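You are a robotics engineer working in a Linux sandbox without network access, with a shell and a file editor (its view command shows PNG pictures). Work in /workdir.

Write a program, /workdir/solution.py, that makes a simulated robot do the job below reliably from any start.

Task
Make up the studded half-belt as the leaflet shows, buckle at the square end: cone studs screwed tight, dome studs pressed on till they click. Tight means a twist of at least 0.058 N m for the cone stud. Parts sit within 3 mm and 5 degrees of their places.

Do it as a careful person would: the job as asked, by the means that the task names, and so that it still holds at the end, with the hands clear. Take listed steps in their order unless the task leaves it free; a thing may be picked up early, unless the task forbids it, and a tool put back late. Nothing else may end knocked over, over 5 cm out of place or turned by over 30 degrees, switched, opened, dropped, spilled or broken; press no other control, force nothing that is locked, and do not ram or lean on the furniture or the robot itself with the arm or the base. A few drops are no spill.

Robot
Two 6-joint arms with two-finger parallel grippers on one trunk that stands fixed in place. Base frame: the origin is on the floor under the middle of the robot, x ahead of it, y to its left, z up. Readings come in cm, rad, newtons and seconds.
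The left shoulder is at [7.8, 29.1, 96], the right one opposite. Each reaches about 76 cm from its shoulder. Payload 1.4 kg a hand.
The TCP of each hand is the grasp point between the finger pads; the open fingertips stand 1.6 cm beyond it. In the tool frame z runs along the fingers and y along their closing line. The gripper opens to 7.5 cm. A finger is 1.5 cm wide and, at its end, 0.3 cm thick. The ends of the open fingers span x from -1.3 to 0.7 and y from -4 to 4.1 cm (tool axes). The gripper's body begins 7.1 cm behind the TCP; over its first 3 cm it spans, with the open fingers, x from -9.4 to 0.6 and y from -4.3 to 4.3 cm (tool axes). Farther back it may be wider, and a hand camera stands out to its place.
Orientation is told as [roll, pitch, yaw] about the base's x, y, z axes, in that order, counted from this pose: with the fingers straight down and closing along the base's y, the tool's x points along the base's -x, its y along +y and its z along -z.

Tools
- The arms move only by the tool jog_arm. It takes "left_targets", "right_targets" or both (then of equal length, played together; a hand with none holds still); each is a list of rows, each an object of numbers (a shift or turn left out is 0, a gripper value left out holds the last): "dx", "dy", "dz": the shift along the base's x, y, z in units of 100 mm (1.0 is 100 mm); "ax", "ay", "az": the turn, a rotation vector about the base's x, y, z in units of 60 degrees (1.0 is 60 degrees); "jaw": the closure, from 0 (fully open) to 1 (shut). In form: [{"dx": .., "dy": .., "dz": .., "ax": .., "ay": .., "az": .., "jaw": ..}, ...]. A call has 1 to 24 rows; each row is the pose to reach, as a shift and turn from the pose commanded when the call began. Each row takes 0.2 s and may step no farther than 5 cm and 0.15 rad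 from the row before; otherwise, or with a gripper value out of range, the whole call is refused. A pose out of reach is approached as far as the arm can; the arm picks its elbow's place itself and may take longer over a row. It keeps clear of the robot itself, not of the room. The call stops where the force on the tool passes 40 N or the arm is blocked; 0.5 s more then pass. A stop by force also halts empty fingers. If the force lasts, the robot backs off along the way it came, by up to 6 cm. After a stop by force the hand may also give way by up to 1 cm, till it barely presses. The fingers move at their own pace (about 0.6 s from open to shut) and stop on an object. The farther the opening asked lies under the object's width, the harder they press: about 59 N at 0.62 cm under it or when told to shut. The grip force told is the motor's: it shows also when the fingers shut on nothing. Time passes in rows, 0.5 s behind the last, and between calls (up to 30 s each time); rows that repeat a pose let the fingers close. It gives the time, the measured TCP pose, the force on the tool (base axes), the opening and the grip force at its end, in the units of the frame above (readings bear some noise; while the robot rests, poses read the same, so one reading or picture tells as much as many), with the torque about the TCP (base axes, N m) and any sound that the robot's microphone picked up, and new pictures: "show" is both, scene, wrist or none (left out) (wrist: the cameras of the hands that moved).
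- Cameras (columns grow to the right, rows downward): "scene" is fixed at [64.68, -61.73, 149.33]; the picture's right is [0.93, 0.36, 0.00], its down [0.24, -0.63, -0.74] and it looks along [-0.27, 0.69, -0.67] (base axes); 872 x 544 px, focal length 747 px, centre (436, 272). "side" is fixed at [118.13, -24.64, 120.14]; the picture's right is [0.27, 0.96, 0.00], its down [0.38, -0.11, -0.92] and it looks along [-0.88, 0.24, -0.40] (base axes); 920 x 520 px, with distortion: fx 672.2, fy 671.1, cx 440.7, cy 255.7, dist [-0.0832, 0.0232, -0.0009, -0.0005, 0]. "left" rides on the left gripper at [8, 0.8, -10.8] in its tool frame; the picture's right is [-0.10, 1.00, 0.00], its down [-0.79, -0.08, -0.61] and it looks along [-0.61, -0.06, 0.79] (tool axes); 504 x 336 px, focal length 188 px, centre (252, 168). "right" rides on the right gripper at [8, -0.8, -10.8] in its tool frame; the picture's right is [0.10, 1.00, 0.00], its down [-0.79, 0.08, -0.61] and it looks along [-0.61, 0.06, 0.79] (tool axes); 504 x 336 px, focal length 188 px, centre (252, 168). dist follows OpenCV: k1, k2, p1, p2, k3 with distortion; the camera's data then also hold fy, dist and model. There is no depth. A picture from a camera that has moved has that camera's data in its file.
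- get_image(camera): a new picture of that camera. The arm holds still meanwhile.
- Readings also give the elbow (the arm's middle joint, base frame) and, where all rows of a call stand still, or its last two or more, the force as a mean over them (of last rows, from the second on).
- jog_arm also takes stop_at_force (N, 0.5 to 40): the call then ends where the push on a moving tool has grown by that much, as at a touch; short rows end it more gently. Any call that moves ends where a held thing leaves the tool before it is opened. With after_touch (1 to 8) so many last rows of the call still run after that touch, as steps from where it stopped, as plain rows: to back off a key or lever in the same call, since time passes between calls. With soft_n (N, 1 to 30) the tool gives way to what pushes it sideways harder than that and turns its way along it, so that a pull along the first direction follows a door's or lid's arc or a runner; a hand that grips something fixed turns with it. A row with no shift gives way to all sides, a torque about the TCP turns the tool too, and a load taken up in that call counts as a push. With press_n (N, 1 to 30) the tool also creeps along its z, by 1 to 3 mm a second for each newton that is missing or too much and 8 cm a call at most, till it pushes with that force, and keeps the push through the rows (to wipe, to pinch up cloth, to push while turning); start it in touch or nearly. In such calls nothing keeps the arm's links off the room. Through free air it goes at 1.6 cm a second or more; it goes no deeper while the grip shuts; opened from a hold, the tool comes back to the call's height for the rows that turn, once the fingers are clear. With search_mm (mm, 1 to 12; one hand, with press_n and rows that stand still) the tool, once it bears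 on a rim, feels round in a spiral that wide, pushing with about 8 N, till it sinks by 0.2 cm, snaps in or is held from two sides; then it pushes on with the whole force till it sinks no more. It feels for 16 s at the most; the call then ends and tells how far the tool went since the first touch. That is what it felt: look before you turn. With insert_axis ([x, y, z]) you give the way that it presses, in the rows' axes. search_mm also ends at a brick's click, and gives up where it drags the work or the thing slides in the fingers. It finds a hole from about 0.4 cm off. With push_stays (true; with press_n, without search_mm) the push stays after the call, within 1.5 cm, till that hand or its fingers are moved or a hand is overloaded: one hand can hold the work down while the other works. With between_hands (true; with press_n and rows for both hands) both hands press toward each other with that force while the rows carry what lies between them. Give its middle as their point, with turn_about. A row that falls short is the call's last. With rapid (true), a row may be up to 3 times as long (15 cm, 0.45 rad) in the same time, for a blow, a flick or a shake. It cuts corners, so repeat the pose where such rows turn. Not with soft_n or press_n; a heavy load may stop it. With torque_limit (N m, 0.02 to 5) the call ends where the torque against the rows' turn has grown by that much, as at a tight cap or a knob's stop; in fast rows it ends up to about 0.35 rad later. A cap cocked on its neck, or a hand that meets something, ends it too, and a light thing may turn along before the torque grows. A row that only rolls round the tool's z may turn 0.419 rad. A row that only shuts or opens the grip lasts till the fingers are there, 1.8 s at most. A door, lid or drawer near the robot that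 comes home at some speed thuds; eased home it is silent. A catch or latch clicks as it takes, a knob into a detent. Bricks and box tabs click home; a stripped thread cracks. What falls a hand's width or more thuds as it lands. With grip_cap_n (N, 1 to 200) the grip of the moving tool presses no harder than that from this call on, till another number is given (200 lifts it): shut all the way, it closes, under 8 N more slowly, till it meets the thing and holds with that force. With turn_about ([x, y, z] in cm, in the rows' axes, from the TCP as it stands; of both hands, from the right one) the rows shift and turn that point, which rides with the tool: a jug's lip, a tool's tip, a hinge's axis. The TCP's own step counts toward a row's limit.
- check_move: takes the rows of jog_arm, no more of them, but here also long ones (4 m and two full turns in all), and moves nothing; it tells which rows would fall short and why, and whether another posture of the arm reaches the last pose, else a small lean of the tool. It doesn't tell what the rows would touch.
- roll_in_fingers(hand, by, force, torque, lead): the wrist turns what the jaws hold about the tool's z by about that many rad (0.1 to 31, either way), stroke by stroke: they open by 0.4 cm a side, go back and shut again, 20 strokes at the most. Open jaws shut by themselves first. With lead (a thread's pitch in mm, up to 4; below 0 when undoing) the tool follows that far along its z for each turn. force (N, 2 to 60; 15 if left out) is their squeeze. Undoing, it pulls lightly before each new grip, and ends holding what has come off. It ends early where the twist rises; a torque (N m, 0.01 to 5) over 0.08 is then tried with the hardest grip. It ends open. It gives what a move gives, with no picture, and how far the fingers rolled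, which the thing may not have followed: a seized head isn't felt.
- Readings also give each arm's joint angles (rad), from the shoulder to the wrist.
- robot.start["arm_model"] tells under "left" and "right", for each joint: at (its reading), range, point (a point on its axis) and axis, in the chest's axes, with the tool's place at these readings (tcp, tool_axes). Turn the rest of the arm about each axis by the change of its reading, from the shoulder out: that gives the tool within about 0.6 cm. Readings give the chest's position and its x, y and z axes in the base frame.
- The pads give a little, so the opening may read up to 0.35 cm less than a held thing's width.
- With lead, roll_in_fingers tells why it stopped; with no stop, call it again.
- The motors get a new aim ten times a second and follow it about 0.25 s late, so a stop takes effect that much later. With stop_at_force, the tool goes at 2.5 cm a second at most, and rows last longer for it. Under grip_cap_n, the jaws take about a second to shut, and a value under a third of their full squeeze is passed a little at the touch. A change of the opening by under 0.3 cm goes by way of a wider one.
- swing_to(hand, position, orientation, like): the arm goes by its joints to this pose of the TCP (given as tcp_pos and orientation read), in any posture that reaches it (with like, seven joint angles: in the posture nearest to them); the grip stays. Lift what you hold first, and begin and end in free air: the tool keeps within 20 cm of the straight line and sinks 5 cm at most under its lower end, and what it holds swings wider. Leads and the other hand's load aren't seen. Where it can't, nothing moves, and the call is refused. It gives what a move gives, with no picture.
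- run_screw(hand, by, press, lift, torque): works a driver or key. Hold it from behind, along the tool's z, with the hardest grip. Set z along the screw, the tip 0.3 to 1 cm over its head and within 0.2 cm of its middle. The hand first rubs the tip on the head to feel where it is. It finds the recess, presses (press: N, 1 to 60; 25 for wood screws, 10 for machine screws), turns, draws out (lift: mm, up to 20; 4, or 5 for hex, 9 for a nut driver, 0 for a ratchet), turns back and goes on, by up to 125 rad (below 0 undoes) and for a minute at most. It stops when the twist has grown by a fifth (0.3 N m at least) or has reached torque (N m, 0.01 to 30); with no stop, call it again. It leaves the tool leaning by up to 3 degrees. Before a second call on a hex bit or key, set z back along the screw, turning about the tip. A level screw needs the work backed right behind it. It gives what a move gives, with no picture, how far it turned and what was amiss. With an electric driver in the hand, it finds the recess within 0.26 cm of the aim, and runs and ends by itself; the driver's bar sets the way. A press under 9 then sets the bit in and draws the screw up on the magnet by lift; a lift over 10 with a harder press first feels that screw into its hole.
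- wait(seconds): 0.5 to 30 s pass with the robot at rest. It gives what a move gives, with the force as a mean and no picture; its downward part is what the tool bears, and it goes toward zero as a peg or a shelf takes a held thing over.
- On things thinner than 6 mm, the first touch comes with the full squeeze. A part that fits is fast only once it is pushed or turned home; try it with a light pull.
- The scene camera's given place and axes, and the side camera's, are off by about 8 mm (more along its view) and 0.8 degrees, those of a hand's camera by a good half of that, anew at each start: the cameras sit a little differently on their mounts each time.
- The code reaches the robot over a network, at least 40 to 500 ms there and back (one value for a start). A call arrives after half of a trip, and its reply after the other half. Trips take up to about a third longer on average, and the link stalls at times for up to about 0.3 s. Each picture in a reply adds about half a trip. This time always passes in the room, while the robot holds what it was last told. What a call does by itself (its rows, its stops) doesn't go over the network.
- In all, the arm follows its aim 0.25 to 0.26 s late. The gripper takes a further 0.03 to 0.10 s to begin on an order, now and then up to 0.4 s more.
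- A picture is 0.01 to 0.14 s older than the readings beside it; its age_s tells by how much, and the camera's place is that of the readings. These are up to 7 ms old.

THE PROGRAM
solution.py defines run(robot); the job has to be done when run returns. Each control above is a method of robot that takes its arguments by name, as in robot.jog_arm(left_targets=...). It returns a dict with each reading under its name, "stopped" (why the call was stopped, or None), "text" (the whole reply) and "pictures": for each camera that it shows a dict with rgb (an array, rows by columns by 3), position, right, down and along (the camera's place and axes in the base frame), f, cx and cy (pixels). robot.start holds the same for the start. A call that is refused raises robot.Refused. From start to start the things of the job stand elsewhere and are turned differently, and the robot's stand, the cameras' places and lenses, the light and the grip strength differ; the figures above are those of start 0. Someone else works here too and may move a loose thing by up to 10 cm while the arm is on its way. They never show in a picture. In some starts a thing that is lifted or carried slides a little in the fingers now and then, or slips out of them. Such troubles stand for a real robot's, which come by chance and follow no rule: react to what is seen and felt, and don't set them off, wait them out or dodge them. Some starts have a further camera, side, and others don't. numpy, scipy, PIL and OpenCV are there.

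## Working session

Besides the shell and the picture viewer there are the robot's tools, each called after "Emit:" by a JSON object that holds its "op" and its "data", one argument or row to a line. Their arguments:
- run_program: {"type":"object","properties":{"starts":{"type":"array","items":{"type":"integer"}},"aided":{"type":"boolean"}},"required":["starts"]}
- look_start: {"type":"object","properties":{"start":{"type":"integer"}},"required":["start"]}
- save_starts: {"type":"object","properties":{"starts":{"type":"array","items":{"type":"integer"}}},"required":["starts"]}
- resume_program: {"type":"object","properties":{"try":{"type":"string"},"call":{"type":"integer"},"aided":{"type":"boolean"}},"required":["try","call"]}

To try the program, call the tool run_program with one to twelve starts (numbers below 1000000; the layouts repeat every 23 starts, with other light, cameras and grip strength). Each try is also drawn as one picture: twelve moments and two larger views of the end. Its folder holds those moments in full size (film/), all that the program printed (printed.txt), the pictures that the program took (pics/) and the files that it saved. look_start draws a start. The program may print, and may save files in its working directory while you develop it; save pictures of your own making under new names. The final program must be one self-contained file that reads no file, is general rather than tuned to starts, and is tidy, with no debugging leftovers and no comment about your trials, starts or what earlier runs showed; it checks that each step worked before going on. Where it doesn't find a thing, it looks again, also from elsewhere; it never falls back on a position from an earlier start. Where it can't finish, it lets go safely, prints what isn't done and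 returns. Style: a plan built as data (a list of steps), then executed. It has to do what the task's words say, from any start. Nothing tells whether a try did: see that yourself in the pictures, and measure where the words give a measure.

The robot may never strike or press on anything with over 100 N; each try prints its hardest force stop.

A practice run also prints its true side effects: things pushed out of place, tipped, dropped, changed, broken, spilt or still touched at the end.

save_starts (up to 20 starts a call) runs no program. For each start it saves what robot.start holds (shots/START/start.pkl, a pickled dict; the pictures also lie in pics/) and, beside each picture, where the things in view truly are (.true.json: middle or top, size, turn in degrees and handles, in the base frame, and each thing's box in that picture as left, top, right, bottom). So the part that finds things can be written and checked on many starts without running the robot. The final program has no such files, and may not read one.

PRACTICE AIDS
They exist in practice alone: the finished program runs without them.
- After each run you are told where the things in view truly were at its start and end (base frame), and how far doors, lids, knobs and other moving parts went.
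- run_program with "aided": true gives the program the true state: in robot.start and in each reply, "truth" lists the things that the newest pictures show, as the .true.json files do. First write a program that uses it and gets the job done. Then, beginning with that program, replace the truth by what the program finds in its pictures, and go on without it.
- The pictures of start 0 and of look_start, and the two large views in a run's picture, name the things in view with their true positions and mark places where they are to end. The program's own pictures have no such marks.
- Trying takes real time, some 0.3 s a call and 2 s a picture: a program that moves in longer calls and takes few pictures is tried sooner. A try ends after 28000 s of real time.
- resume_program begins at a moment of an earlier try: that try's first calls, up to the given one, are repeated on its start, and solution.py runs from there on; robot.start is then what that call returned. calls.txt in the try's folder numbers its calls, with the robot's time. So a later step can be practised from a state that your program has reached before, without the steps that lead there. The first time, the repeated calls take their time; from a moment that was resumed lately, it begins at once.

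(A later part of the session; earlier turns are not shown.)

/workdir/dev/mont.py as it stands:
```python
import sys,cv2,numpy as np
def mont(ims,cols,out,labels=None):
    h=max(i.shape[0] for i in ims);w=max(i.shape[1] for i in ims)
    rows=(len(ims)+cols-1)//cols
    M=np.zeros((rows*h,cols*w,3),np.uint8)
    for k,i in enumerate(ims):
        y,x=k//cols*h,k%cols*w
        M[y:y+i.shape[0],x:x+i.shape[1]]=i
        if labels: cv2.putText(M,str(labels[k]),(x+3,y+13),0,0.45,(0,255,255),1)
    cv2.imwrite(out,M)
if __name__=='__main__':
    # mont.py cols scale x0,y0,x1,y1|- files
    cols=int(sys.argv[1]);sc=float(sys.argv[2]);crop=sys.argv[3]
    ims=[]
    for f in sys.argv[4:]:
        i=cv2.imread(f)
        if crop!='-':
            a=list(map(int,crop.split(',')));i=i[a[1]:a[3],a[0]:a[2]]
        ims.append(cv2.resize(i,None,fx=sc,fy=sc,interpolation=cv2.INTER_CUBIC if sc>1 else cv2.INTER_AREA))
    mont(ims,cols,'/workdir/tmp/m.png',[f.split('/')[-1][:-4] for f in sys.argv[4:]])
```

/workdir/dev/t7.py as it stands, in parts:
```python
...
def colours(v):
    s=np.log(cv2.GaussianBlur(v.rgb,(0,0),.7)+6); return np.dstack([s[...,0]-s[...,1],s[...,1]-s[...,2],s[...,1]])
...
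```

```bash
mkdir -p /workdir/src && cd /workdir/src && cp ../dev/mont.py . && cat > geom.py <<'EOF'
import itertools

import cv2
import numpy as np
from scipy.spatial import ConvexHull
from scipy.spatial.transform import Rotation

# ---------------------------------------------------------------- poses

DEG = np.pi / 180
UP = np.array([0.0, 0.0, 1.0])
DOWN = np.diag([-1.0, 1.0, -1.0])


def rot(vector):
    return Rotation.from_rotvec(np.asarray(vector, float)).as_matrix()


def rotvec(R):
    return Rotation.from_matrix(R).as_rotvec()


def norm(v):
    return np.linalg.norm(v, axis=-1)


def bearing(v):
    return np.arctan2(v[1], v[0])


def tool_axes(yaw, pitch=0.0, roll=0.0):
    """Axes of a hand whose wrist leans toward its camera by pitch and whose closing line slopes by roll."""
    return Rotation.from_euler("ZXY", [yaw, roll, -pitch]).as_matrix() @ DOWN


class Pose:
    """A place and axes, with the poses that ride along when it moves."""

    def __init__(self, p=(0, 0, 0), R=np.eye(3)):
        self.p, self.R, self.riders = np.array(p, float), np.array(R, float), []

    def __matmul__(self, other):
        return Pose(self.at(other.p), self.R @ other.R)

    def inverse(self):
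        return Pose(-self.p @ self.R, self.R.T)

    def at(self, local):
        return np.asarray(local, float) @ self.R.T + self.p

    def local(self, point):
        return (np.asarray(point, float) - self.p) @ self.R

    def shifted(self, shift=0.0):
        return Pose(self.p + shift, self.R)

    def turned(self, vector, about):
        return Pose(about + rot(vector) @ (self.p - about), rot(vector) @ self.R)

    @property
    def yaw(self):
        return bearing(self.R[:, 0])

    @property
    def tilt(self):
        return np.arccos(np.clip(self.R[2, 2], -1, 1))

    def family(self):
        return [self] + [member for rider in self.riders for member in rider.family()]

    def move_to(self, pose):
        change = pose @ self.inverse()
        change.R = rot(rotvec(change.R))
        for member in self.family():
            member.p, member.R = change.at(member.p), change.R @ member.R


# ---------------------------------------------------------------- arm geometry

UPPER_ARM, FOREARM, FOREARM_BEND = 26.4, np.hypot(24.5, 6.0), np.arctan2(6.0, 24.5)
SHOULDER_OFFSET, WRIST_LINK, WRIST_TO_TCP = 2.0, 7.4, np.array([4.4, 0.0, 16.63])
JOINT_RANGE = np.array([[-2.58, 3.01], [-1.535, 2.059], [0.035, 3.054], [-1.535, 1.535], [0.035, 3.106], [-2.059, 2.059]])


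def arm_root(side):
    return np.array([6.0, 30.0 * side, 96.0])


def inverse_kinematics(side, pose):
    """Joint angles for a tool pose in the base frame, and how many cm of reach are to spare."""
    wrist = pose.p - pose.R @ WRIST_TO_TCP - arm_root(side)
    azimuth = bearing(wrist)
    lean, sway, twist = Rotation.from_matrix(rot(-azimuth * UP) @ pose.R @ DOWN).as_euler("YXZ") * [-1, 1, 1]
    out = norm(wrist[:2]) - SHOULDER_OFFSET - WRIST_LINK * np.sin(lean)
    high = wrist[2] + WRIST_LINK * np.cos(lean)
    span = np.hypot(out, high)
    bend = np.arccos(np.clip((span ** 2 - UPPER_ARM ** 2 - FOREARM ** 2) / (2 * UPPER_ARM * FOREARM), -1, 1))
    shoulder = np.arctan2(out, high) - np.arctan2(FOREARM * np.sin(bend), UPPER_ARM + FOREARM * np.cos(bend))
    elbow = bend + FOREARM_BEND
    q = [-azimuth * side, shoulder, elbow, np.pi - lean - shoulder - elbow, np.pi / 2 + sway * side, twist * side]
    return np.array(q), UPPER_ARM + FOREARM - span


def forward_kinematics(side, q):
    """Tool pose in the base frame, and a point on each joint's axis with its direction."""
    plane = rot(-q[0] * side * UP)
    slope = q[1] + q[2] - FOREARM_BEND
    link = plane @ rot([0, q[1] + q[2] + q[3] - np.pi, 0])
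    flange = link @ rot([(q[4] - np.pi / 2) * side, 0, 0])
    points = np.cumsum([arm_root(side), plane[:, 0] * SHOULDER_OFFSET,
                        plane @ [np.sin(q[1]), 0, np.cos(q[1])] * UPPER_ARM,
                        plane @ [np.sin(slope), 0, np.cos(slope)] * FOREARM,
                        -link[:, 2] * WRIST_LINK, np.zeros(3)], 0)
    axes = np.array([-side * UP, plane[:, 1], plane[:, 1], plane[:, 1], link[:, 0] * side, flange[:, 2] * side])
    R = flange @ rot(q[5] * side * UP) @ DOWN
    return Pose(points[5] + R @ WRIST_TO_TCP, R), points, axes
EOF
cat > shapes.py <<'EOF'
from geom import *

# ---------------------------------------------------------------- what the things look like (cm)

POSTS = (-11.2, -7.0, -3.4, 0.0, 3.4, 7.0, 11.2)
POST_TOPS = (2.81, 2.51, 2.27, 2.27, 2.27, 2.51, 2.81)
POST_RADII = (0.238, 0.238, 0.172, 0.172, 0.172, 0.238, 0.238)
MAT_TOP, BACKING_TOP, FILLER_TOP, FACE_TOP, WASHER_TOP, REST_TOP = 0.37, 0.78, 1.38, 1.73, 2.02, 1.17

# Colours as log(red / green), log(green / blue) and 0.4 log(green), counted from the mat's grey
GREY, BLACK, STEEL, BRASS = (0.0, 0.0, 0.0), (0.0, 0.0, -0.4), (-0.03, 0.0, 0.25), (0.2, 1.0, 0.15)
TAN, WINE, CREAM, WOOD = (0.38, 0.48, 0.22), (0.5, 0.04, 0.03), (0.1, 0.24, 0.4), (0.25, 0.38, 0.27)
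BENCH = (-0.45, 0.02, 0.15)
OUTLINE, DARK_LINE, LIGHT_LINE, RIM = range(4)


def circle(radius, z, count):
    a = np.arange(count) * 2 * np.pi / count
    return np.c_[radius * np.cos(a), radius * np.sin(a), np.full(count, z)]


def rounded(x0, x1, half, z, r0=0.0, r1=0.0, arc=8):
    """Corners, anticlockwise, of a rectangle whose ends have the corner radii r0 and r1."""
    centres = [(x1 - r1, r1 - half, r1), (x1 - r1, half - r1, r1), (x0 + r0, half - r0, r0), (x0 + r0, r0 - half, r0)]
    return np.array([(x + r * np.cos(a), y + r * np.sin(a), z) for i, (x, y, r) in enumerate(centres)
                     for a in np.linspace(i - 1, i, arc if r else 1) * np.pi / 2])


def trace(corners, step, closed=True):
    """Evenly spaced points along a line of corners, and the stride that leads from each to the next."""
    corners = np.vstack([corners, corners[:1]]) if closed else np.asarray(corners)
    run = np.r_[0, np.cumsum(norm(np.diff(corners, axis=0)))]
    marks = np.arange(step / 2, run[-1] - step / 4, step)
    a, b = (np.stack([np.interp(marks + d * step, run, c) for c in corners.T], 1) for d in (-0.1, 0.1))
    return (a + b) / 2, (b - a) * 5


class Solid:
    """A convex piece of a thing."""

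    def __init__(self, corners, colour, side_colour=None):
        self.corners = np.array(corners, float)
        self.planes = np.unique(ConvexHull(self.corners).equations.round(5), axis=0)
        self.colours = np.where(np.abs(self.planes[:, 2:3]) > 0.5, colour, side_colour or colour)


class Shape:
    """The solids of a thing, and the edges and lines by which it is measured."""

    def __init__(self):
        self.solids, self.plates, self.lines, self.rounds = [], [], [], []

    def block(self, low, high):
        self.solids.append(Solid(list(itertools.product(*zip(low, high))), BLACK))
        return self

    def plate(self, x0, x1, half, z0, z1, colour, r0=0.0, r1=0.0, side=BLACK):
        self.plates.append((*trace(rounded(x0, x1, half, z1, r0, r1), 0.2), z1 - z0, len(self.solids)))
        self.solids.append(Solid(np.vstack([rounded(x0, x1, half, z, r0, r1, 4) for z in (z0, z1)]), colour, side))
        return self

    def line(self, corners, kind, step=0.2, closed=True):
        self.lines.append((*trace(corners, step, closed), kind, len(self.solids) - 1))
        return self

    def holes(self, places, radius, z):
        for x in places:
            self.line(circle(radius, z, 24) + [x, 0, 0], RIM, 0.12)
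        return self

    def turned(self, profile, colour, x=0.0):
        self.rounds.append((np.vstack([circle(r, z, 36) for r, z in profile]) + [x, 0, 0], len(self.solids)))
        self.solids.append(Solid(np.vstack([circle(r, z, 12) for r, z in profile]) + [x, 0, 0], colour))
        return self

    def wire(self, path):
        for a, b in zip(path, path[1:]):
            ends = [circle(0.22, z, 6) + [*end, 0] for end in (a, b) for z in (0.08, 0.52)]
            self.solids.append(Solid(np.vstack(ends), STEEL))
        return self


def belt_shape():
    shape = Shape().plate(-17.8, 16.8, 2.01, MAT_TOP, BACKING_TOP, TAN, 0.4, 2.0)
    shape.line(rounded(-17.44, 16.43, 1.65, BACKING_TOP, 0.0, 1.64), DARK_LINE)
    for x, top, r in zip(POSTS, POST_TOPS, POST_RADII):
        shape.turned([(r, BACKING_TOP), (r, top - 0.11), (r - 0.1, top)], STEEL if r > 0.2 else BRASS, x)
    return shape


def tab_shape(wire):
    shape = Shape().plate(-3.63, 4.0, 1.81, 0, 0.6, WINE, 0.3, 0.3)
    return shape.line(rounded(-3.25, 3.65, 1.45, 0.6), LIGHT_LINE).holes((-2.1, 2.1), 0.283, 0.6).wire(wire)


def rest_shape(*bars):
    shape = Shape()
    shape.solids.append(Solid(list(itertools.product(bars, (-0.5, 0.5), (0, 0.5))), WOOD))
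    for x in bars:
        shape.plate(x - 0.6, x + 0.6, 3.0, 0, REST_TOP, WOOD, side=(*WOOD[:2], 0.0))
    return shape


def finger_shape(side):
    """A finger whose pad lies at y = 0. Each section gives z, the x of its back and front, and its thickness."""
    sections = [(1.6, -0.49, 0.66, 0.27), (-1.3, -2.8, 0.71, 0.77), (-3.8, -4.62, 0.76, 1.79), (-7.1, -7.2, 0.8, 2.75)]
    shape = Shape()
    for pair in zip(sections, sections[1:]):
        shape.solids.append(Solid([(x, y * side, z) for z, back, front, thick in pair
                                   for x, y in ((back, 0), (back, 0.25), (front, 0), (front, thick))], BLACK))
        if pair[1] != sections[-1]:
            shape.rounds.append((shape.solids[-1].corners, len(shape.solids) - 1))
    return shape


WIRES = {"buckle tab": [(-3.6, -2.3), (-7.0, -2.35), (-7.45, -1.8), (-7.45, 1.8), (-7.0, 2.35), (-3.6, 2.3)],
         "ring tab": [(-4.0 - 2.4 * np.sin(a), 2.4 * np.cos(a)) for a in np.linspace(0, np.pi, 6)]}
SHAPES = {
    "mat": Shape().plate(-21.48, 21.48, 4.98, 0, MAT_TOP, GREY, side=(0.0, 0.0, -0.25)),
    "backing strap": belt_shape(),
    "buckle tab": tab_shape(WIRES["buckle tab"]),
    "ring tab": tab_shape(WIRES["ring tab"]),
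    "filler strip": Shape().plate(-4.93, 4.93, 1.84, 0, 0.6, CREAM, 0.35, 0.35).holes(POSTS[2:5], 0.23, 0.6),
    "face strap": (Shape().plate(-12.6, 12.6, 2.0, 0, 0.35, GREY, 0.8, 0.8)
                   .line(rounded(-12.24, 12.24, 1.65, 0.35, 0.45, 0.45), LIGHT_LINE)
                   .holes(POSTS[2:5], 0.23, 0.35).holes(POSTS[:2] + POSTS[5:], 0.287, 0.35)),
    "rosette washer": Shape().turned([(1.22, 0), (1.22, 0.29)], (0.15, 0.75, 0.27)).holes((0,), 0.272, 0.29),
    "cone stud": Shape().turned([(0.687, 0), (0.687, 0.84), (0.118, 2.0)], STEEL),
    "dome stud": Shape().turned([(0.765, 0)] + [(0.765 * np.cos(a), 0.63 + 0.585 * np.sin(a))
                                                for a in np.linspace(0, 1.4, 5)], BRASS),
    "tab rest": rest_shape(-5.3, 2.2),
    "filler rest": rest_shape(-2.45, 2.45),
    "face rest": rest_shape(-9.0, 9.0),
    "washer rest": Shape().plate(-4.99, 4.99, 0.79, 0, REST_TOP, WOOD, side=(*WOOD[:2], 0.0)),
    "first finger": finger_shape(-1),
    "second finger": finger_shape(1),
    "hand": (Shape().block((-9.4, -5.0, -11.0), (0.6, 5.0, -7.1)).block((-8.5, -4.0, -20.0), (0.0, 4.0, -11.0))
             .block((0.0, -2.2, -14.0), (9.0, 2.2, -11.3))),
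    "camera": Shape().block((-1.2, -1.2, -2.5), (1.2, 1.2, -0.01)),
}


class Thing(Pose):
    """A thing in the room, with the covariance of its place and turn."""

    def __init__(self, kind, pose=Pose()):
        super().__init__(pose.p, pose.R)
        self.kind, self.shape = kind, SHAPES[kind]
        self.cov, self.match = np.zeros((6, 6)), None

    @property
    def corners(self):
        return self.at(np.vstack([solid.corners for solid in self.shape.solids]))

    def distance(self, points):
        """About how far each point is outside the thing."""
        points = self.local(points)
        return np.min([(points @ s.planes[:, :3].T + s.planes[:, 3]).max(-1) for s in self.shape.solids], 0)


def spread(shift, turn, axes=np.eye(3)):
    """Covariance of a pose from its spreads (cm, degrees) along the given axes."""
    root = np.kron(np.eye(2), axes) * np.r_[np.broadcast_to(shift, 3), np.broadcast_to(turn, 3) * DEG]
    return root @ root.T
EOF
cat > vis.py <<'EOF'
from shapes import *

# ---------------------------------------------------------------- measuring poses in pictures


def sample(image, uv, mode=cv2.INTER_LINEAR):
    grid = np.clip(uv, -1e4, 1e4).reshape(len(uv), -1, 2).astype(np.float32)
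    return cv2.remap(image, grid, None, mode, borderMode=cv2.BORDER_REPLICATE).reshape(uv.shape[:-1] + image.shape[2:])


class View(Pose):
    """A picture, the pose of its camera and the things that may show in it."""

    def __init__(self, picture, pose, things=()):
        super().__init__(pose.p, pose.R)
        self.things = list(things)
        self.f, self.centre = picture["f"], np.array([picture["cx"], picture["cy"]]) - 0.5
        self.rgb = np.asarray(picture["rgb"], np.float32)
        red, green, blue = cv2.split(np.log(cv2.GaussianBlur(self.rgb, (0, 0), 0.6) + 6))
        self.colour = cv2.merge([red - green, green - blue, 0.4 * green])
        self.size = np.array(self.rgb.shape[1::-1])
        self.hidden = np.zeros(self.rgb.shape[:2], np.uint8)

    def project(self, points):
        c = self.local(points)
        return c[..., :2] / np.maximum(c[..., 2:], 0.01) * self.f + self.centre

    def rays(self, uv):
        xy = (np.asarray(uv, float) - self.centre) / self.f
        return np.concatenate([xy, np.ones_like(xy[..., :1])], -1) @ self.R.T

    def shows(self, uv):
        ij = np.clip(np.rint(uv), 0, self.size - 1).astype(int)
        return ((uv > 3) & (uv < self.size - 4)).all(-1) & (self.hidden[ij[..., 1], ij[..., 0]] == 0)

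    def flow(self, points):
        """Pixels that each point moves for each cm that it moves in the room (n x 2 x 3)."""
        c = self.local(points)[:, :, None]
        return (self.R.T[:2] - c[:, :2] / c[:, 2:] * self.R[:, 2]) * self.f / c[:, 2:]

    def cast(self, uv):
        """Depth, colour and number of the first thing on the ray through each pixel."""
        depth, colour, owner = np.full(len(uv), np.inf), np.tile(BENCH, (len(uv), 1)), np.full(len(uv), -1)
        rays, (u, v) = self.rays(uv), uv.T.copy()
        for number, thing in enumerate(self.things):
            eye = thing.local(self.p)
            for solid in thing.shape.solids:
                box = self.project(thing.at(solid.corners))
                (u0, v0), (u1, v1) = box.min(0), box.max(0)
                rows = np.flatnonzero((u > u0) & (u < u1) & (v > v0) & (v < v1))
                if len(rows):
                    rate = solid.planes[:, :3] @ (rays[rows] @ thing.R).T + 1e-12
                    meet = -(solid.planes[:, :3] @ eye + solid.planes[:, 3])[:, None] / rate
                    entry = np.where(rate < 0, meet, -np.inf)
                    near = entry.max(0)
                    hit = (near < np.where(rate > 0, meet, np.inf).min(0)) & (near > 0) & (near < depth[rows])
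                    rows = rows[hit]
                    depth[rows], colour[rows], owner[rows] = near[hit], solid.colours[entry[:, hit].argmax(0)], number
        return depth, colour, owner


def edge_points(view, thing):
    """Rows of point, stride and kind along a thing's edges as the view sees them, in the thing's own frame."""
    eye, runs = thing.local(view.p), [line[:3] for line in thing.shape.lines]
    for points, strides, thick, _ in thing.shape.plates:
        facing = np.cross(strides, eye - points)[:, 2] < 0
        runs += [(points, strides, OUTLINE), (points[facing] - thick * UP, strides[facing], OUTLINE)]
    for points, _ in thing.shape.rounds:
        uv = view.project(thing.at(points))
        if np.abs(uv - view.centre).max() < view.size[0]:
            hull = cv2.convexHull(uv.astype(np.float32), clockwise=True, returnPoints=False)[:, 0]
            runs.append((*trace(points[hull], 0.1), OUTLINE))
    return np.vstack([np.zeros((0, 7))] + [np.c_[p, s, np.full(len(p), kind)] for p, s, kind in runs])


class Edges:
    """The points on the edges of some things that a view should show."""

    def __init__(self, view, things, spacing=2.0):
        rows = [edge_points(view, thing) for thing in things]
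        self.view = view
        self.owner = np.concatenate([np.full(len(r), view.things.index(t)) for r, t in zip(rows, things)])
        self.own, self.kind = np.vstack(rows)[:, :3], np.vstack(rows)[:, 6]
        self.uv = view.project(self.points())
        stride = view.project(np.vstack([t.at(r[:, :3] + 0.1 * r[:, 3:6]) for r, t in zip(rows, things)])) - self.uv
        self.stride = 10 * norm(stride) + 1e-9
        self.normal = 10 * np.c_[-stride[:, 1], stride[:, 0]] / self.stride[:, None]
        self.keep(view.shows(self.uv) & (np.arange(len(self.uv)) * 0.618 % 1 < self.stride / spacing))
        offsets = np.array([-2.4, -1.0, 1.0, 2.4])[:, None, None]
        depth, colour, owner = (a.reshape(4, len(self.uv), *a.shape[1:])
                                for a in view.cast((self.uv + offsets * self.normal).reshape(-1, 2)))
        self.contrast = (0.4 * (colour[0] - colour[3]) + 0.6 * (colour[1] - colour[2]))
        self.clean = (norm(colour[0] - colour[1]) < 0.01) & (norm(colour[2] - colour[3]) < 0.01)
        in_front = (depth[2] > 0.95 * view.local(self.points())[:, 2]) | (owner[2] == self.owner)
        outline = in_front & (norm(colour[1] - colour[2]) > 0.15) & (norm(self.contrast) > 0.15)
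        self.keep((owner[1] == self.owner) & np.where(self.kind == OUTLINE, outline, (owner == self.owner).all(0)))

    def keep(self, rows):
        vars(self).update({name: value[rows] for name, value in vars(self).items() if name != "view"})

    def points(self):
        points = self.own.copy()
        for number in np.unique(self.owner):
            points[self.owner == number] = self.view.things[number].at(self.own[self.owner == number])
        return points

    def flow(self, unknowns):
        """Pixels that each point moves for a unit step of each unknown (n x 2 x unknowns)."""
        points, parts = self.points(), []
        flow = self.view.flow(points)
        for unknown in unknowns:
            family = unknown.pose.family()
            moves = np.array([(t in family) - (self.view in family) for t in self.view.things])[self.owner]
            part, rows = np.zeros((len(points), 2, len(unknown.x))), moves != 0
            lever = np.cross((points[rows] - unknown.pose.p)[:, None], flow[rows])
            part[rows] = np.concatenate([flow[rows], lever], 2) @ unknown.basis * moves[rows, None, None]
            parts.append(part)
        return np.concatenate(parts, 2)

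    def search(self, reach):
        """Finds, within reach pixels across each edge, the picture's edge that looks most like it."""
        self.found, self.weight = self.uv, np.zeros(len(self.uv))
        if not len(self.uv):
            return self
        steps, kind = np.arange(-reach - 2, reach + 2.1, 0.5), self.kind[:, None]
        width = np.select([self.kind == OUTLINE, self.kind == RIM], [0.9, 0.4], np.clip(self.stride, 1, 6))
        along = np.c_[self.normal[:, 1], -self.normal[:, 0]] * width[:, None]
        across = self.uv[:, None] + steps[:, None] * self.normal[:, None]
        rgb = sum(sample(self.view.rgb, across + a * along[:, None], cv2.INTER_CUBIC) for a in np.linspace(-1, 1, 5)) / 5
        grey, slope = rgb.mean(2), rgb[:, 4:-2] - rgb[:, 2:-4] + 0.5 * (rgb[:, 5:-1] - rgb[:, 1:-5])
        ridge = grey[:, 3:-3] - (grey[:, :-6] + grey[:, 6:]) / 2
        strength = np.select([kind == DARK_LINE, kind == LIGHT_LINE, kind == RIM],
                             [-2 * ridge, ridge, slope.mean(2)], norm(slope) / np.sqrt(3))
        colour = sample(self.view.colour, across)
        change = colour[:, :-6] - colour[:, 6:]
        agreed = (change * self.contrast[:, None]).sum(2) / (norm(self.contrast)[:, None] + 1e-9)
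        alike = np.clip(2.5 * agreed / (norm(change) + 1e-9) - 0.5, 0, 1) * np.clip(
            4 * agreed / (norm(self.contrast)[:, None] + 0.1) - 0.5, 0, 1)
        a, b, c = strength[:, :-2], strength[:, 1:-1], strength[:, 2:]
        quality = (b >= a) * (b > c) * np.clip(b / 7 - 1, 0, 1) * np.where(kind == OUTLINE, alike, 1)[:, 1:-1]
        shift = steps[4:-4] + 0.25 * np.clip((c - a) / np.maximum(2 * b - a - c, 1e-6), -1, 1)
        best = np.arange(len(b)), np.argmax(quality * np.sqrt(np.abs(b)) * (1 - 0.5 * (steps[4:-4] / reach) ** 2), 1)
        self.found, self.weight = self.uv + shift[best][:, None] * self.normal, quality[best]
        return self

    def miss(self):
        return ((self.found - self.view.project(self.points())) * self.normal).sum(1)


class Unknown:
    """A pose that a fit may change, within what its covariance allows."""

    def __init__(self, pose, cov):
        values, vectors = np.linalg.eigh(cov)
        self.pose, self.start = pose, pose.shifted()
        self.basis = vectors[:, values > 1e-10] * np.sqrt(values[values > 1e-10])
        self.x, self.cov = np.zeros(self.basis.shape[1]), cov

    def step(self, change):
        self.x = self.x + change
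        d = self.basis @ self.x
        self.pose.move_to(Pose(self.start.p + d[:3], rot(d[3:]) @ self.start.R))


def align(views, things, unknown):
    """Brings one unknown pose to within a pixel or two, by a narrowing random search on colour contrasts."""
    random, root = np.random.default_rng(0), 1.3 * np.eye(len(unknown.x))
    for level in range(5):
        sets = [e for e in (Edges(v, [t for t in things if t in v.things], 3.0) for v in views) if len(e.uv) > 5]
        for e in sets:
            e.keep(random.permutation(np.flatnonzero(e.kind == OUTLINE))[:400])
        sets = [(e, e.flow([unknown])) for e in sets if len(e.uv) > 5]
        widths = [norm(np.einsum("ni,nik->nk", e.normal, flow) @ root) for e, flow in sets]
        if not sets or np.percentile(np.concatenate(widths), 90) < 0.9:
            return
        probes = []
        for (e, flow), width in zip(sets, widths):
            offset = (1.2 + np.minimum(width, 25) * random.uniform(0, 1, (2, len(width)))) * [[-1], [1]]
            uv = e.uv + offset[..., None] * e.normal
            wanted = np.subtract(*e.view.cast(uv.reshape(-1, 2))[1].reshape(2, -1, 3))
            probes.append((e.view, uv, flow, (wanted / (norm(wanted)[:, None] ** 2 + 0.03)).astype(np.float32)))
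        for _ in range(3):
            tries = (0 if _ == 0 else mean) + random.standard_normal((300, len(root))) @ root.T
            score = -0.5 * norm(tries + unknown.x) ** 2
            for view, uv, flow, wanted in probes:
                moved = np.moveaxis(flow @ tries.T, 2, 0)
                change = sample(view.colour, uv[0] + moved) - sample(view.colour, uv[1] + moved)
                score += np.clip(np.einsum("tnc,nc->tn", change, wanted), -0.2, 0.7).mean(1) * 150
            best = tries[np.argsort(-score)[:24]]
            mean = best[:12].mean(0)
            root = np.linalg.cholesky(0.85 * np.cov(best.T).reshape(len(root), -1) + 0.15 * root @ root.T)
        unknown.step(mean)


def refine(views, things, unknowns, stages=((3.0, 1.0), (2.0, 0.5), (1.5, 0.35))):
    """Moves the unknown poses till the things' edges lie on the pictures'; notes how well each thing matches."""
    sizes = np.cumsum([0] + [len(u.x) for u in unknowns])
    for reach, width in stages:
        sets = [Edges(v, [t for t in things if t in v.things]).search(reach) for v in views]
        J = np.vstack([np.einsum("ni,nik->nk", e.normal, e.flow(unknowns)) for e in sets])
        trust = np.concatenate([e.weight * np.where(e.clean, 1, 0.3) for e in sets])
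        for widen in (3, 2, 1, 1, 1):
            miss = np.concatenate([e.miss() for e in sets])
            weight = trust / (1 + (miss / (widen * width)) ** 2) ** 2 / (2 * width) ** 2
            cov = np.linalg.inv(J.T @ (J * weight[:, None]) + np.eye(sizes[-1]))
            change = cov @ (J.T @ (weight * miss) - np.concatenate([u.x for u in unknowns]))
            for unknown, a, b in zip(unknowns, sizes, sizes[1:]):
                unknown.step(change[a:b])
                unknown.cov = unknown.basis @ cov[a:b, a:b] @ unknown.basis.T
    hits = [(e.weight > 0.3) & (np.abs(e.miss()) < 1.0) for e in sets]
    for thing in things:
        mine = np.concatenate([h[e.owner == e.view.things.index(thing)] for e, h in zip(sets, hits) if thing in e.view.things])
        thing.match = mine.mean() if len(mine) >= 10 else None
    return sets
EOF
cat > dbg.py <<'EOF'
from vis import *
import pickle, json, glob, time, sys
from mont import mont
np.set_printoptions(precision=3, suppress=True, linewidth=200)
def layout(i):
    L=pickle.load(open('/workdir/tmp/layouts.pkl','rb'))[i]
    W=Pose(*L['things'][0][1:]).inverse()
    return W,[Thing('backing strap' if k=='belt' else k,W@Pose(p,R)) for k,p,R in L['things']],W@Pose(*L['cam'])
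def campose(pic):
    u,_,vt=np.linalg.svd(np.c_[pic['right'],pic['down'],pic['along']]); return Pose(pic['position'],u@vt)
def draw(view,e=None,sc=2,crop=None,gamma=1):
    im=np.ascontiguousarray((255*(view.rgb[...,::-1]/255)**gamma).astype(np.uint8))
    x0,y0,x1,y1=crop or (0,0,*view.size)
    im=cv2.resize(im[y0:y1,x0:x1],None,fx=sc,fy=sc,interpolation=cv2.INTER_CUBIC)
    if e is None: e=Edges(view,view.things).search(1.5)
    if e is not False:
      for uv,w,m in zip(view.project(e.points()),e.weight,e.miss()):
        c=(255,0,0) if w<0.3 else (0,255,0) if abs(m)<0.5 else (0,0,255)
        q=((uv-[x0,y0]+.5)*sc-.5)
        cv2.circle(im,tuple(int(round(k)) for k in q),1 if sc>2 else 0,c,-1)
    return im
EOF
cd ../dev && python - <<'EOF'
from dbg import *
things,views=pickle.load(open('../tmp/views2.pkl','rb'))
pickle.dump(([(t.kind,t.p,t.R) for t in things],[(h,r,v.p,v.R) for h,r,v in views]),open('../tmp/views3.pkl','wb'))
print([t.kind for t in things])
EOF
rm ../tmp/views.pkl; cd ../src; cat > t1.py <<'EOF'
from dbg import *
T,V=pickle.load(open('../tmp/views3.pkl','rb'))
W=Pose(*T[0][1:]).inverse()
things=[Thing('mat')]+[Thing('backing strap' if k=='belt' else k,W@Pose(p,R)) for k,p,R in T]
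rng=np.random.default_rng(1); sp,sr=float(sys.argv[1]),float(sys.argv[2]); ims=[];out=[]
for i,(h,r,p,R) in enumerate(V):
    true=W@Pose(p,R)
    v=View(r['pictures'][h],Pose(true.p+sp*rng.standard_normal(3),rot(sr*DEG*rng.standard_normal(3))@true.R),things)
    u=Unknown(v,spread(sp,sr)); t=time.time()
    align([v],things,u); t1=time.time(); a=(norm(v.p-true.p),norm(rotvec(v.R@true.R.T))/DEG)
    e=refine([v],things,[u])[0]
    out.append((*a,norm(v.p-true.p),norm(rotvec(v.R@true.R.T))/DEG,np.mean([t.match for t in things if t.match is not None]),len(e.uv),t1-t,time.time()-t1))
    if out[-1][2]>.1: print(i,np.array(out[-1]),true.p[2].round())
    if i in (1,13,18,28): ims.append(draw(v,e,2,(30,0,474,230)))
print(np.median(out,0))
mont(ims,2,'../tmp/m.png')
EOF
export OPENBLAS_NUM_THREADS=1; python t1.py 0.25 0.6
```

```text
['belt', 'buckle tab', 'tab rest', 'ring tab', 'tab rest', 'filler strip', 'filler rest', 'face strap', 'face rest', 'rosette washer', 'rosette washer', 'cone stud', 'cone stud', 'cone stud', 'cone stud', 'dome stud', 'dome stud', 'dome stud', 'washer rest']
5 [  0.306   0.93    0.122   0.366   0.819 850.      0.082   0.052] 17.0
[   0.095    0.253    0.029    0.075    0.74  1631.5      0.092    0.09 ]
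```

View /workdir/tmp/m.png

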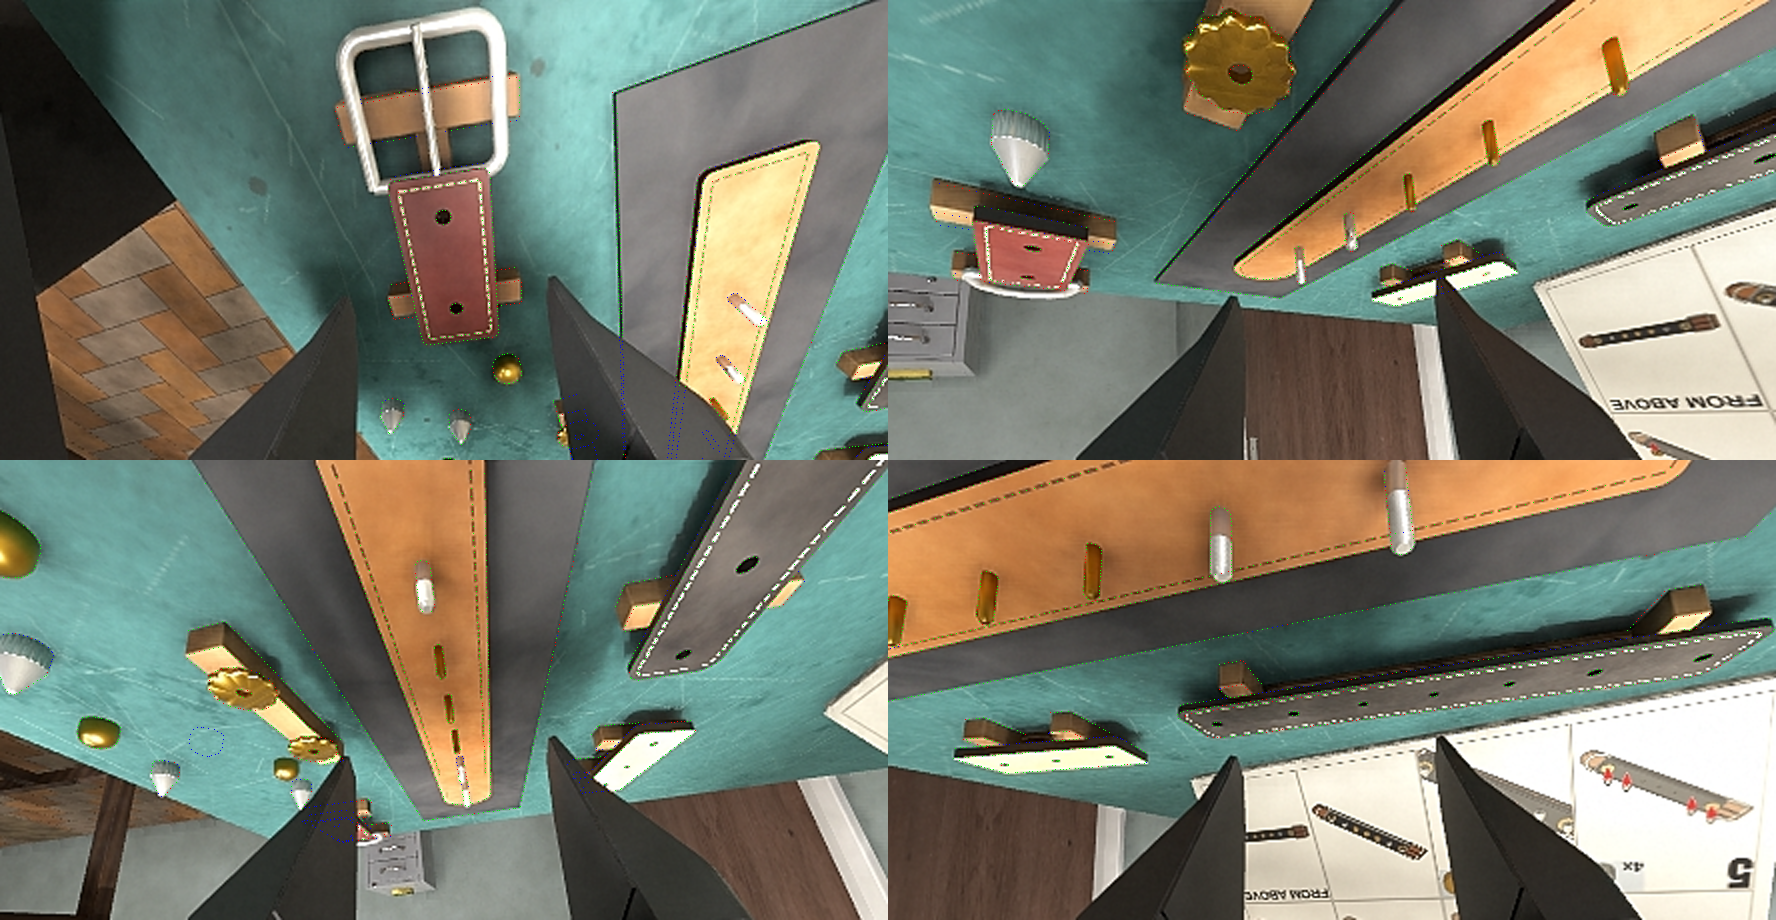

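```bash
cd /workdir/src; export OPENBLAS_NUM_THREADS=1; python t1.py 0.6 1.5;  python t1.py 1.3 3; cat > t2.py <<'EOF'
from dbg import *
T,V=pickle.load(open('../tmp/views3.pkl','rb'))
W=Pose(*T[0][1:]).inverse()
things=[Thing('mat')]+[Thing('backing strap' if k=='belt' else k,W@Pose(p,R)) for k,p,R in T]
A=[View(r['pictures'][h],W@Pose(p,R),things) for h,r,p,R in V]
for v in A: v.hidden[135:]=1
B=[]
for i in range(23):
    if i==5: continue
    W,th,cam=layout(i); B.append(View(pickle.load(open(f'../shots/{i}/start.pkl','rb'))['pictures']['scene'],cam,th))
for views in (A,B):
    S={}
    for v in views:
        uv=np.stack(np.meshgrid(np.arange(0,v.size[0],1.),np.arange(0,v.size[1],1.)),-1).reshape(-1,2); uv=uv[v.shows(uv)]
        d,c,o=v.cast(uv); col=v.colour[uv[:,1].astype(int),uv[:,0].astype(int)]
        if (o==0).sum()<500: continue
        ref=np.median(col[o==0],0); S.setdefault('abs',[]).append(ref)
        r=v.rays(uv); g=v.p+r*(-v.p[2]/r[:,2:]); m=(o<0)&(abs(g[:,0])<22)&(abs(g[:,1])<15)&(r[:,2]<0); S.setdefault('bench',[]).append(np.median(col[m],0)-ref)
        for n,t in enumerate(v.things):
            for cc in np.unique(c[o==n],axis=0):
                m=(o==n)&(c==cc).all(1)
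                if m.sum()>40: S.setdefault((t.kind.split()[-1] if 'rest' in t.kind or 'tab' in t.kind else t.kind,tuple(cc.tolist())),[]).append(np.median(col[m],0)-ref)
    for k,s in S.items(): print(k,np.median(s,0).round(2),np.std(s,0).round(2))
    print()
EOF
python t2.py
```

```text
5 [  0.558   1.652   0.106   0.315   0.825 850.      0.074   0.06 ] 17.0
37 [   0.429    0.303    0.652    0.897    0.548 1824.       0.074    0.07 ] 15.0
42 [  0.709   1.718   0.447   1.455   0.75  456.      0.051   0.029] 12.0
[   0.115    0.362    0.03     0.078    0.741 1631.5      0.086    0.084]
38 [   0.753    0.8      0.53     0.633    0.779 1175.       0.137    0.075] 11.0
42 [  1.011   2.699   0.496   1.561   0.74  456.      0.1     0.043] 12.0
[   0.096    0.266    0.03     0.077    0.738 1631.5      0.144    0.1  ]
abs [0.02 0.02 1.85] [0.01 0.01 0.06]
bench [-0.4   0.03  0.14] [0.03 0.01 0.09]
('mat', (0.0, 0.0, -0.25)) [-0.21  0.01 -0.24] [0.06 0.01 0.11]
('mat', (0.0, 0.0, 0.0)) [ 0. -0.  0.] [0. 0. 0.]
('backing strap', (0.0, 0.0, -0.4)) [ 0.32  0.3  -0.34] [0.09 0.09 0.15]
('backing strap', (0.38, 0.48, 0.22)) [0.31 0.43 0.23] [0.1  0.07 0.04]
('tab', (-0.03, 0.0, 0.25)) [-0.01  0.04  0.24] [0.02 0.03 0.07]
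('tab', (0.5, 0.04, 0.03)) [ 0.51  0.09 -0.02] [0.09 0.02 0.11]
('rest', (0.25, 0.38, 0.27)) [0.2  0.31 0.09] [0.07 0.05 0.27]
('rest', (0.25, 0.38, 0.0)) [ 0.21  0.35 -0.12] [0.06 0.04 0.12]
('tab', (0.0, 0.0, -0.4)) [ 0.12  0.1  -0.33] [0.1  0.05 0.15]
('backing strap', (-0.03, 0.0, 0.25)) [0.06 0.09 0.23] [0.03 0.03 0.06]
('backing strap', (0.2, 1.0, 0.15)) [ 0.52  1.33 -0.04] [0.04 0.2  0.05]
('filler strip', (0.0, 0.0, -0.4)) [ 0.16  0.26 -0.26] [0.06 0.04 0.09]
('face strap', (0.0, 0.0, -0.4)) [ 0.04  0.1  -0.28] [0.07 0.03 0.07]
('face strap', (0.0, 0.0, 0.0)) [0.05 0.06 0.09] [0.01 0.02 0.09]
('cone stud', (-0.03, 0.0, 0.25)) [-0.08  0.04  0.13] [0.07 0.02 0.11]
('dome stud', (0.2, 1.0, 0.15)) [ 0.05  0.98 -0.06] [0.15 0.31 0.13]
('rosette washer', (0.15, 0.75, 0.27)) [0.24 0.82 0.14] [0.07 0.21 0.15]
('filler strip', (0.1, 0.24, 0.4)) [-0.02  0.13  0.39] [0.04 0.08 0.07]

abs [0.03 0.04 1.76] [0.03 0.03 0.05]
bench [-0.38  0.03  0.16] [0.02 0.   0.01]
('mat', (0.0, 0.0, -0.25)) [-0.22  0.02 -0.07] [0.04 0.01 0.05]
('mat', (0.0, 0.0, 0.0)) [ 0. -0.  0.] [0. 0. 0.]
('backing strap', (-0.03, 0.0, 0.25)) [0.18 0.18 0.17] [0.02 0.02 0.02]
('backing strap', (0.0, 0.0, -0.4)) [ 0.31  0.31 -0.03] [0.03 0.05 0.1 ]
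('backing strap', (0.2, 1.0, 0.15)) [0.51 0.78 0.01] [0.04 0.11 0.03]
('backing strap', (0.38, 0.48, 0.22)) [0.34 0.41 0.25] [0.02 0.04 0.02]
('tab', (-0.03, 0.0, 0.25)) [-0.02  0.03  0.3 ] [0.02 0.02 0.12]
('tab', (0.0, 0.0, -0.4)) [ 0.28  0.12 -0.18] [0.08 0.03 0.15]
('tab', (0.5, 0.04, 0.03)) [0.44 0.07 0.07] [0.08 0.02 0.08]
('rest', (0.25, 0.38, 0.0)) [ 0.11  0.29 -0.19] [0.13 0.11 0.1 ]
('rest', (0.25, 0.38, 0.27)) [0.22 0.28 0.21] [0.03 0.04 0.08]
('filler strip', (0.0, 0.0, -0.4)) [ 0.13  0.35 -0.16] [0.03 0.04 0.12]
('filler strip', (0.1, 0.24, 0.4)) [0.12 0.29 0.39] [0.04 0.02 0.01]
('face strap', (0.0, 0.0, -0.4)) [-0.05  0.09 -0.21] [0.03 0.02 0.1 ]
('face strap', (0.0, 0.0, 0.0)) [0.05 0.06 0.04] [0.   0.01 0.04]
('rosette washer', (0.15, 0.75, 0.27)) [0.16 0.63 0.27] [0.05 0.11 0.07]
('cone stud', (-0.03, 0.0, 0.25)) [-0.11  0.05  0.14] [0.02 0.01 0.04]
('dome stud', (0.2, 1.0, 0.15)) [0.06 0.63 0.03] [0.02 0.1  0.04]
```

```bash
cd /workdir/src; export OPENBLAS_NUM_THREADS=1; python - <<'EOF'
import re
s=open('shapes.py').read()
a=s.index('GREY, BLACK'); b=s.index('OUTLINE, DARK')
s=s[:a]+'''GREY, BLACK, BENCH, WOOD = (0.0, 0.0, 0.0), (0.0, 0.0, -0.35), (-0.39, 0.03, 0.15), (0.22, 0.3, 0.21)
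TAN, WINE, CREAM, SLATE = (0.33, 0.42, 0.24), (0.47, 0.08, 0.04), (0.08, 0.25, 0.39), (0.05, 0.06, 0.05)
STEEL, PEWTER = (0.0, 0.04, 0.26), (-0.08, 0.04, 0.15)
BRASS, POST_BRASS, GILT = (0.06, 0.8, 0.02), (0.5, 1.1, 0.0), (0.19, 0.7, 0.22)
'''+s[b:]
s=s.replace('''r1=0.0, side=BLACK):''','''r1=0.0, shade=-0.3):''').replace('''        self.solids.append(Solid(np.vstack([rounded(x0, x1, half, z, r0, r1, 4) for z in (z0, z1)]), colour, side))''','''        corners = np.vstack([rounded(x0, x1, half, z, r0, r1, 4) for z in (z0, z1)])
        self.solids.append(Solid(corners, colour, (0.7 * colour[0], colour[1], shade)))''')
s=s.replace('side=(*WOOD[:2], 0.0)','shade=-0.1').replace(', side=(0.0, 0.0, -0.25)','').replace('else BRASS, x','else POST_BRASS, x').replace('(0.15, 0.75, 0.27)','GILT').replace('2.0)], STEEL)','2.0)], PEWTER)').replace('0.35, GREY, 0.8','0.35, SLATE, 0.8')
s=s.replace('[(-3.6, -2.3), (-7.0, -2.35), (-7.45, -1.8), (-7.45, 1.8), (-7.0, 2.35), (-3.6, 2.3)]','''[(-3.6, -2.3), (-7.0, -2.35), (-7.45, -1.8), (-7.45, 0), (-3.8, 0), (-7.45, 0), (-7.45, 1.8),
                        (-7.0, 2.35), (-3.6, 2.3)]''')
s=s.replace(', z1 - z0, len(self.solids)))',', z1 - z0))').replace(', kind, len(self.solids) - 1))',', kind))').replace('self.rounds.append((np.vstack([circle(r, z, 36) for r, z in profile]) + [x, 0, 0], len(self.solids)))','self.rounds.append(np.vstack([circle(r, z, 36) for r, z in profile]) + [x, 0, 0])').replace('shape.rounds.append((shape.solids[-1].corners, len(shape.solids) - 1))','shape.rounds.append(shape.solids[-1].corners)')
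open('shapes.py','w').write(s)
s=open('vis.py').read()
s=s.replace('[line[:3] for line in thing.shape.lines]','list(thing.shape.lines)').replace('thick, _ in','thick in').replace('for points, _ in','for points in')
s=s.replace('''            e.keep(random.permutation(np.flatnonzero(e.kind == OUTLINE))[:400])
''','''            e.keep(e.kind == OUTLINE)
            J = np.einsum("ni,nik->nk", e.normal, e.flow([unknown])) @ root
            worth = np.sqrt((J @ np.linalg.inv(J.T @ J + 10 * np.eye(len(root))) * J).sum(1) + 1e-9) ** 1.5
            e.keep(random.choice(len(J), min(len(J), 400), p=worth / worth.sum()) if len(J) else [])
''')
open('vis.py','w').write(s)
EOF
python t1.py 0.25 0.6; python t1.py 0.6 1.5;  python t1.py 1.3 3; python t1.py 2 4
```

```text
5 [  0.311   0.916   0.116   0.346   0.859 843.      0.087   0.068] 17.0
38 [   0.615    0.918    0.515    0.546    0.81  1173.       0.073    0.05 ] 11.0
[   0.105    0.254    0.026    0.064    0.767 1628.5      0.08     0.074]
5 [  0.332   0.984   0.103   0.306   0.86  843.      0.109   0.071] 17.0
37 [   0.496    0.454    0.673    0.979    0.577 1823.       0.107    0.105] 15.0
38 [   0.728    0.979    0.524    0.584    0.81  1173.       0.135    0.076] 11.0
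42 [  0.872   2.337   0.376   1.252   0.762 455.      0.115   0.044] 12.0
[   0.098    0.263    0.027    0.067    0.761 1628.5      0.115    0.103]
37 [   0.591    0.767    0.685    1.013    0.569 1826.       0.147    0.101] 15.0
38 [   0.759    1.002    0.53     0.608    0.804 1173.       0.14     0.07 ] 11.0
42 [  1.006   2.933   0.464   1.466   0.769 457.      0.098   0.042] 12.0
[   0.099    0.265    0.027    0.076    0.763 1628.5      0.141    0.082]
37 [   0.615    0.761    0.684    1.01     0.571 1826.       0.104    0.096] 15.0
38 [   0.748    0.97     0.531    0.616    0.802 1173.       0.092    0.046] 11.0
39 [   0.853    1.607    0.244    0.495    0.235 2184.       0.106    0.089] 18.0
42 [  0.931   2.646   0.468   1.473   0.766 457.      0.072   0.027] 12.0
[   0.099    0.327    0.029    0.078    0.763 1628.5      0.118    0.075]
```

```bash
cd /workdir/src; export OPENBLAS_NUM_THREADS=1; sed -i 's/if i in (1,13,18,28)/if i in (37,38,39,42)/; s/(30,0,474,230)/(60,0,444,170)/' t1.py; python t1.py 0.6 1.5 >/dev/null
```

```text
(no output)
```

View /workdir/tmp/m.png

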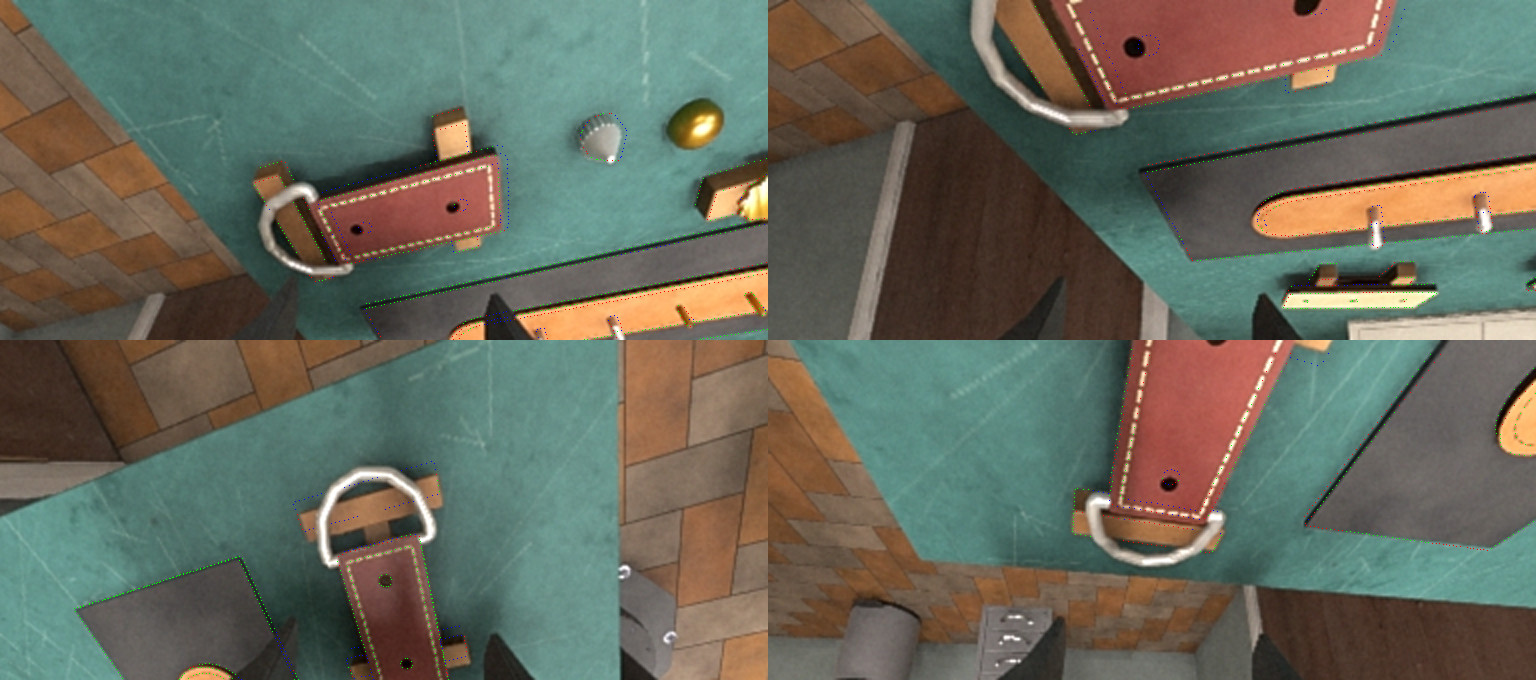

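```bash
cd /workdir/src; export OPENBLAS_NUM_THREADS=1; cat >> dbg.py <<'EOF'
def all_truth(i):
    th={}
    for f in glob.glob(f'/workdir/shots/{i}/pics/*.true.json'):
        for t in json.load(open(f))['things']: th[(t['name'],tuple(t['centre']))]=t
    return list(th.values())
EOF
python - <<'EOF'
from dbg import *
S={}; names={}
for i in range(23):
    W,th,cam=layout(i)
    for t in all_truth(i):
        names.setdefault(t['name'],[]).append(i)
        if 'rest' in t['name']:
            c=W.at(t['centre']); n=min([x for x in th if 'rest' not in x.kind and 'stud' not in x.kind],key=lambda x:norm(x.p-c))
            S.setdefault(n.kind,[]).append([*np.abs(n.local(c)[:2]),*t['size'],*t['foot_top_z']])
        if t['name']=='backing strap': print(i,t['centre'],W.at(t['centre']),W.inverse().p)
for k,s in S.items(): print(k,len(s),np.mean(s,0),np.std(s,0))
print({k:len(v) for k,v in names.items()})
EOF
```

```text
0 [49.1, 9.6, 75.6] [-0.585 -0.016  1.6  ] [49.525  9.198 74.   ]
6 [52.7, 6.0, 75.6] [-0.52   0.003  1.6  ] [53.065  5.63  74.   ]
8 [45.6, 6.0, 75.6] [-0.535 -0.03   1.6  ] [46.     5.643 74.   ]
10 [45.6, 6.0, 75.6] [-0.523 -0.024  1.6  ] [45.987  5.647 74.   ]
12 [51.5, -3.0, 75.6] [-0.516 -0.035  1.6  ] [51.535 -3.516 74.   ]
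14 [52.7, -1.1, 75.6] [-0.474 -0.021  1.6  ] [53.05  -1.421 74.   ]
15 [52.7, 6.0, 75.6] [-0.497 -0.004  1.6  ] [53.054  5.651 74.   ]
buckle tab 22 [ 1.639  0.034  8.7    6.     1.2   74.    75.2  ] [0.046 0.021 0.    0.    0.    0.    0.   ]
rosette washer 16 [ 2.793  0.028 10.     1.6    1.2   74.    75.2  ] [0.029 0.022 0.    0.    0.    0.    0.   ]
ring tab 7 [ 1.162  0.015  8.7    6.     1.2   74.    75.2  ] [0.04  0.021 0.    0.    0.    0.    0.   ]
face strap 5 [ 0.   0.  19.2  6.   1.2 74.  75.2] [0. 0. 0. 0. 0. 0. 0.]
{'buckle tab': 23, 'ring tab': 23, 'filler strip': 23, 'face strap': 23, 'rosette washer': 46, 'cone stud': 92, 'dome stud': 69, 'strap rest': 34, 'washer rest': 16, 'backing strap': 7, 'brown box lid flap': 11, 'brown box right lid wing': 1}
```

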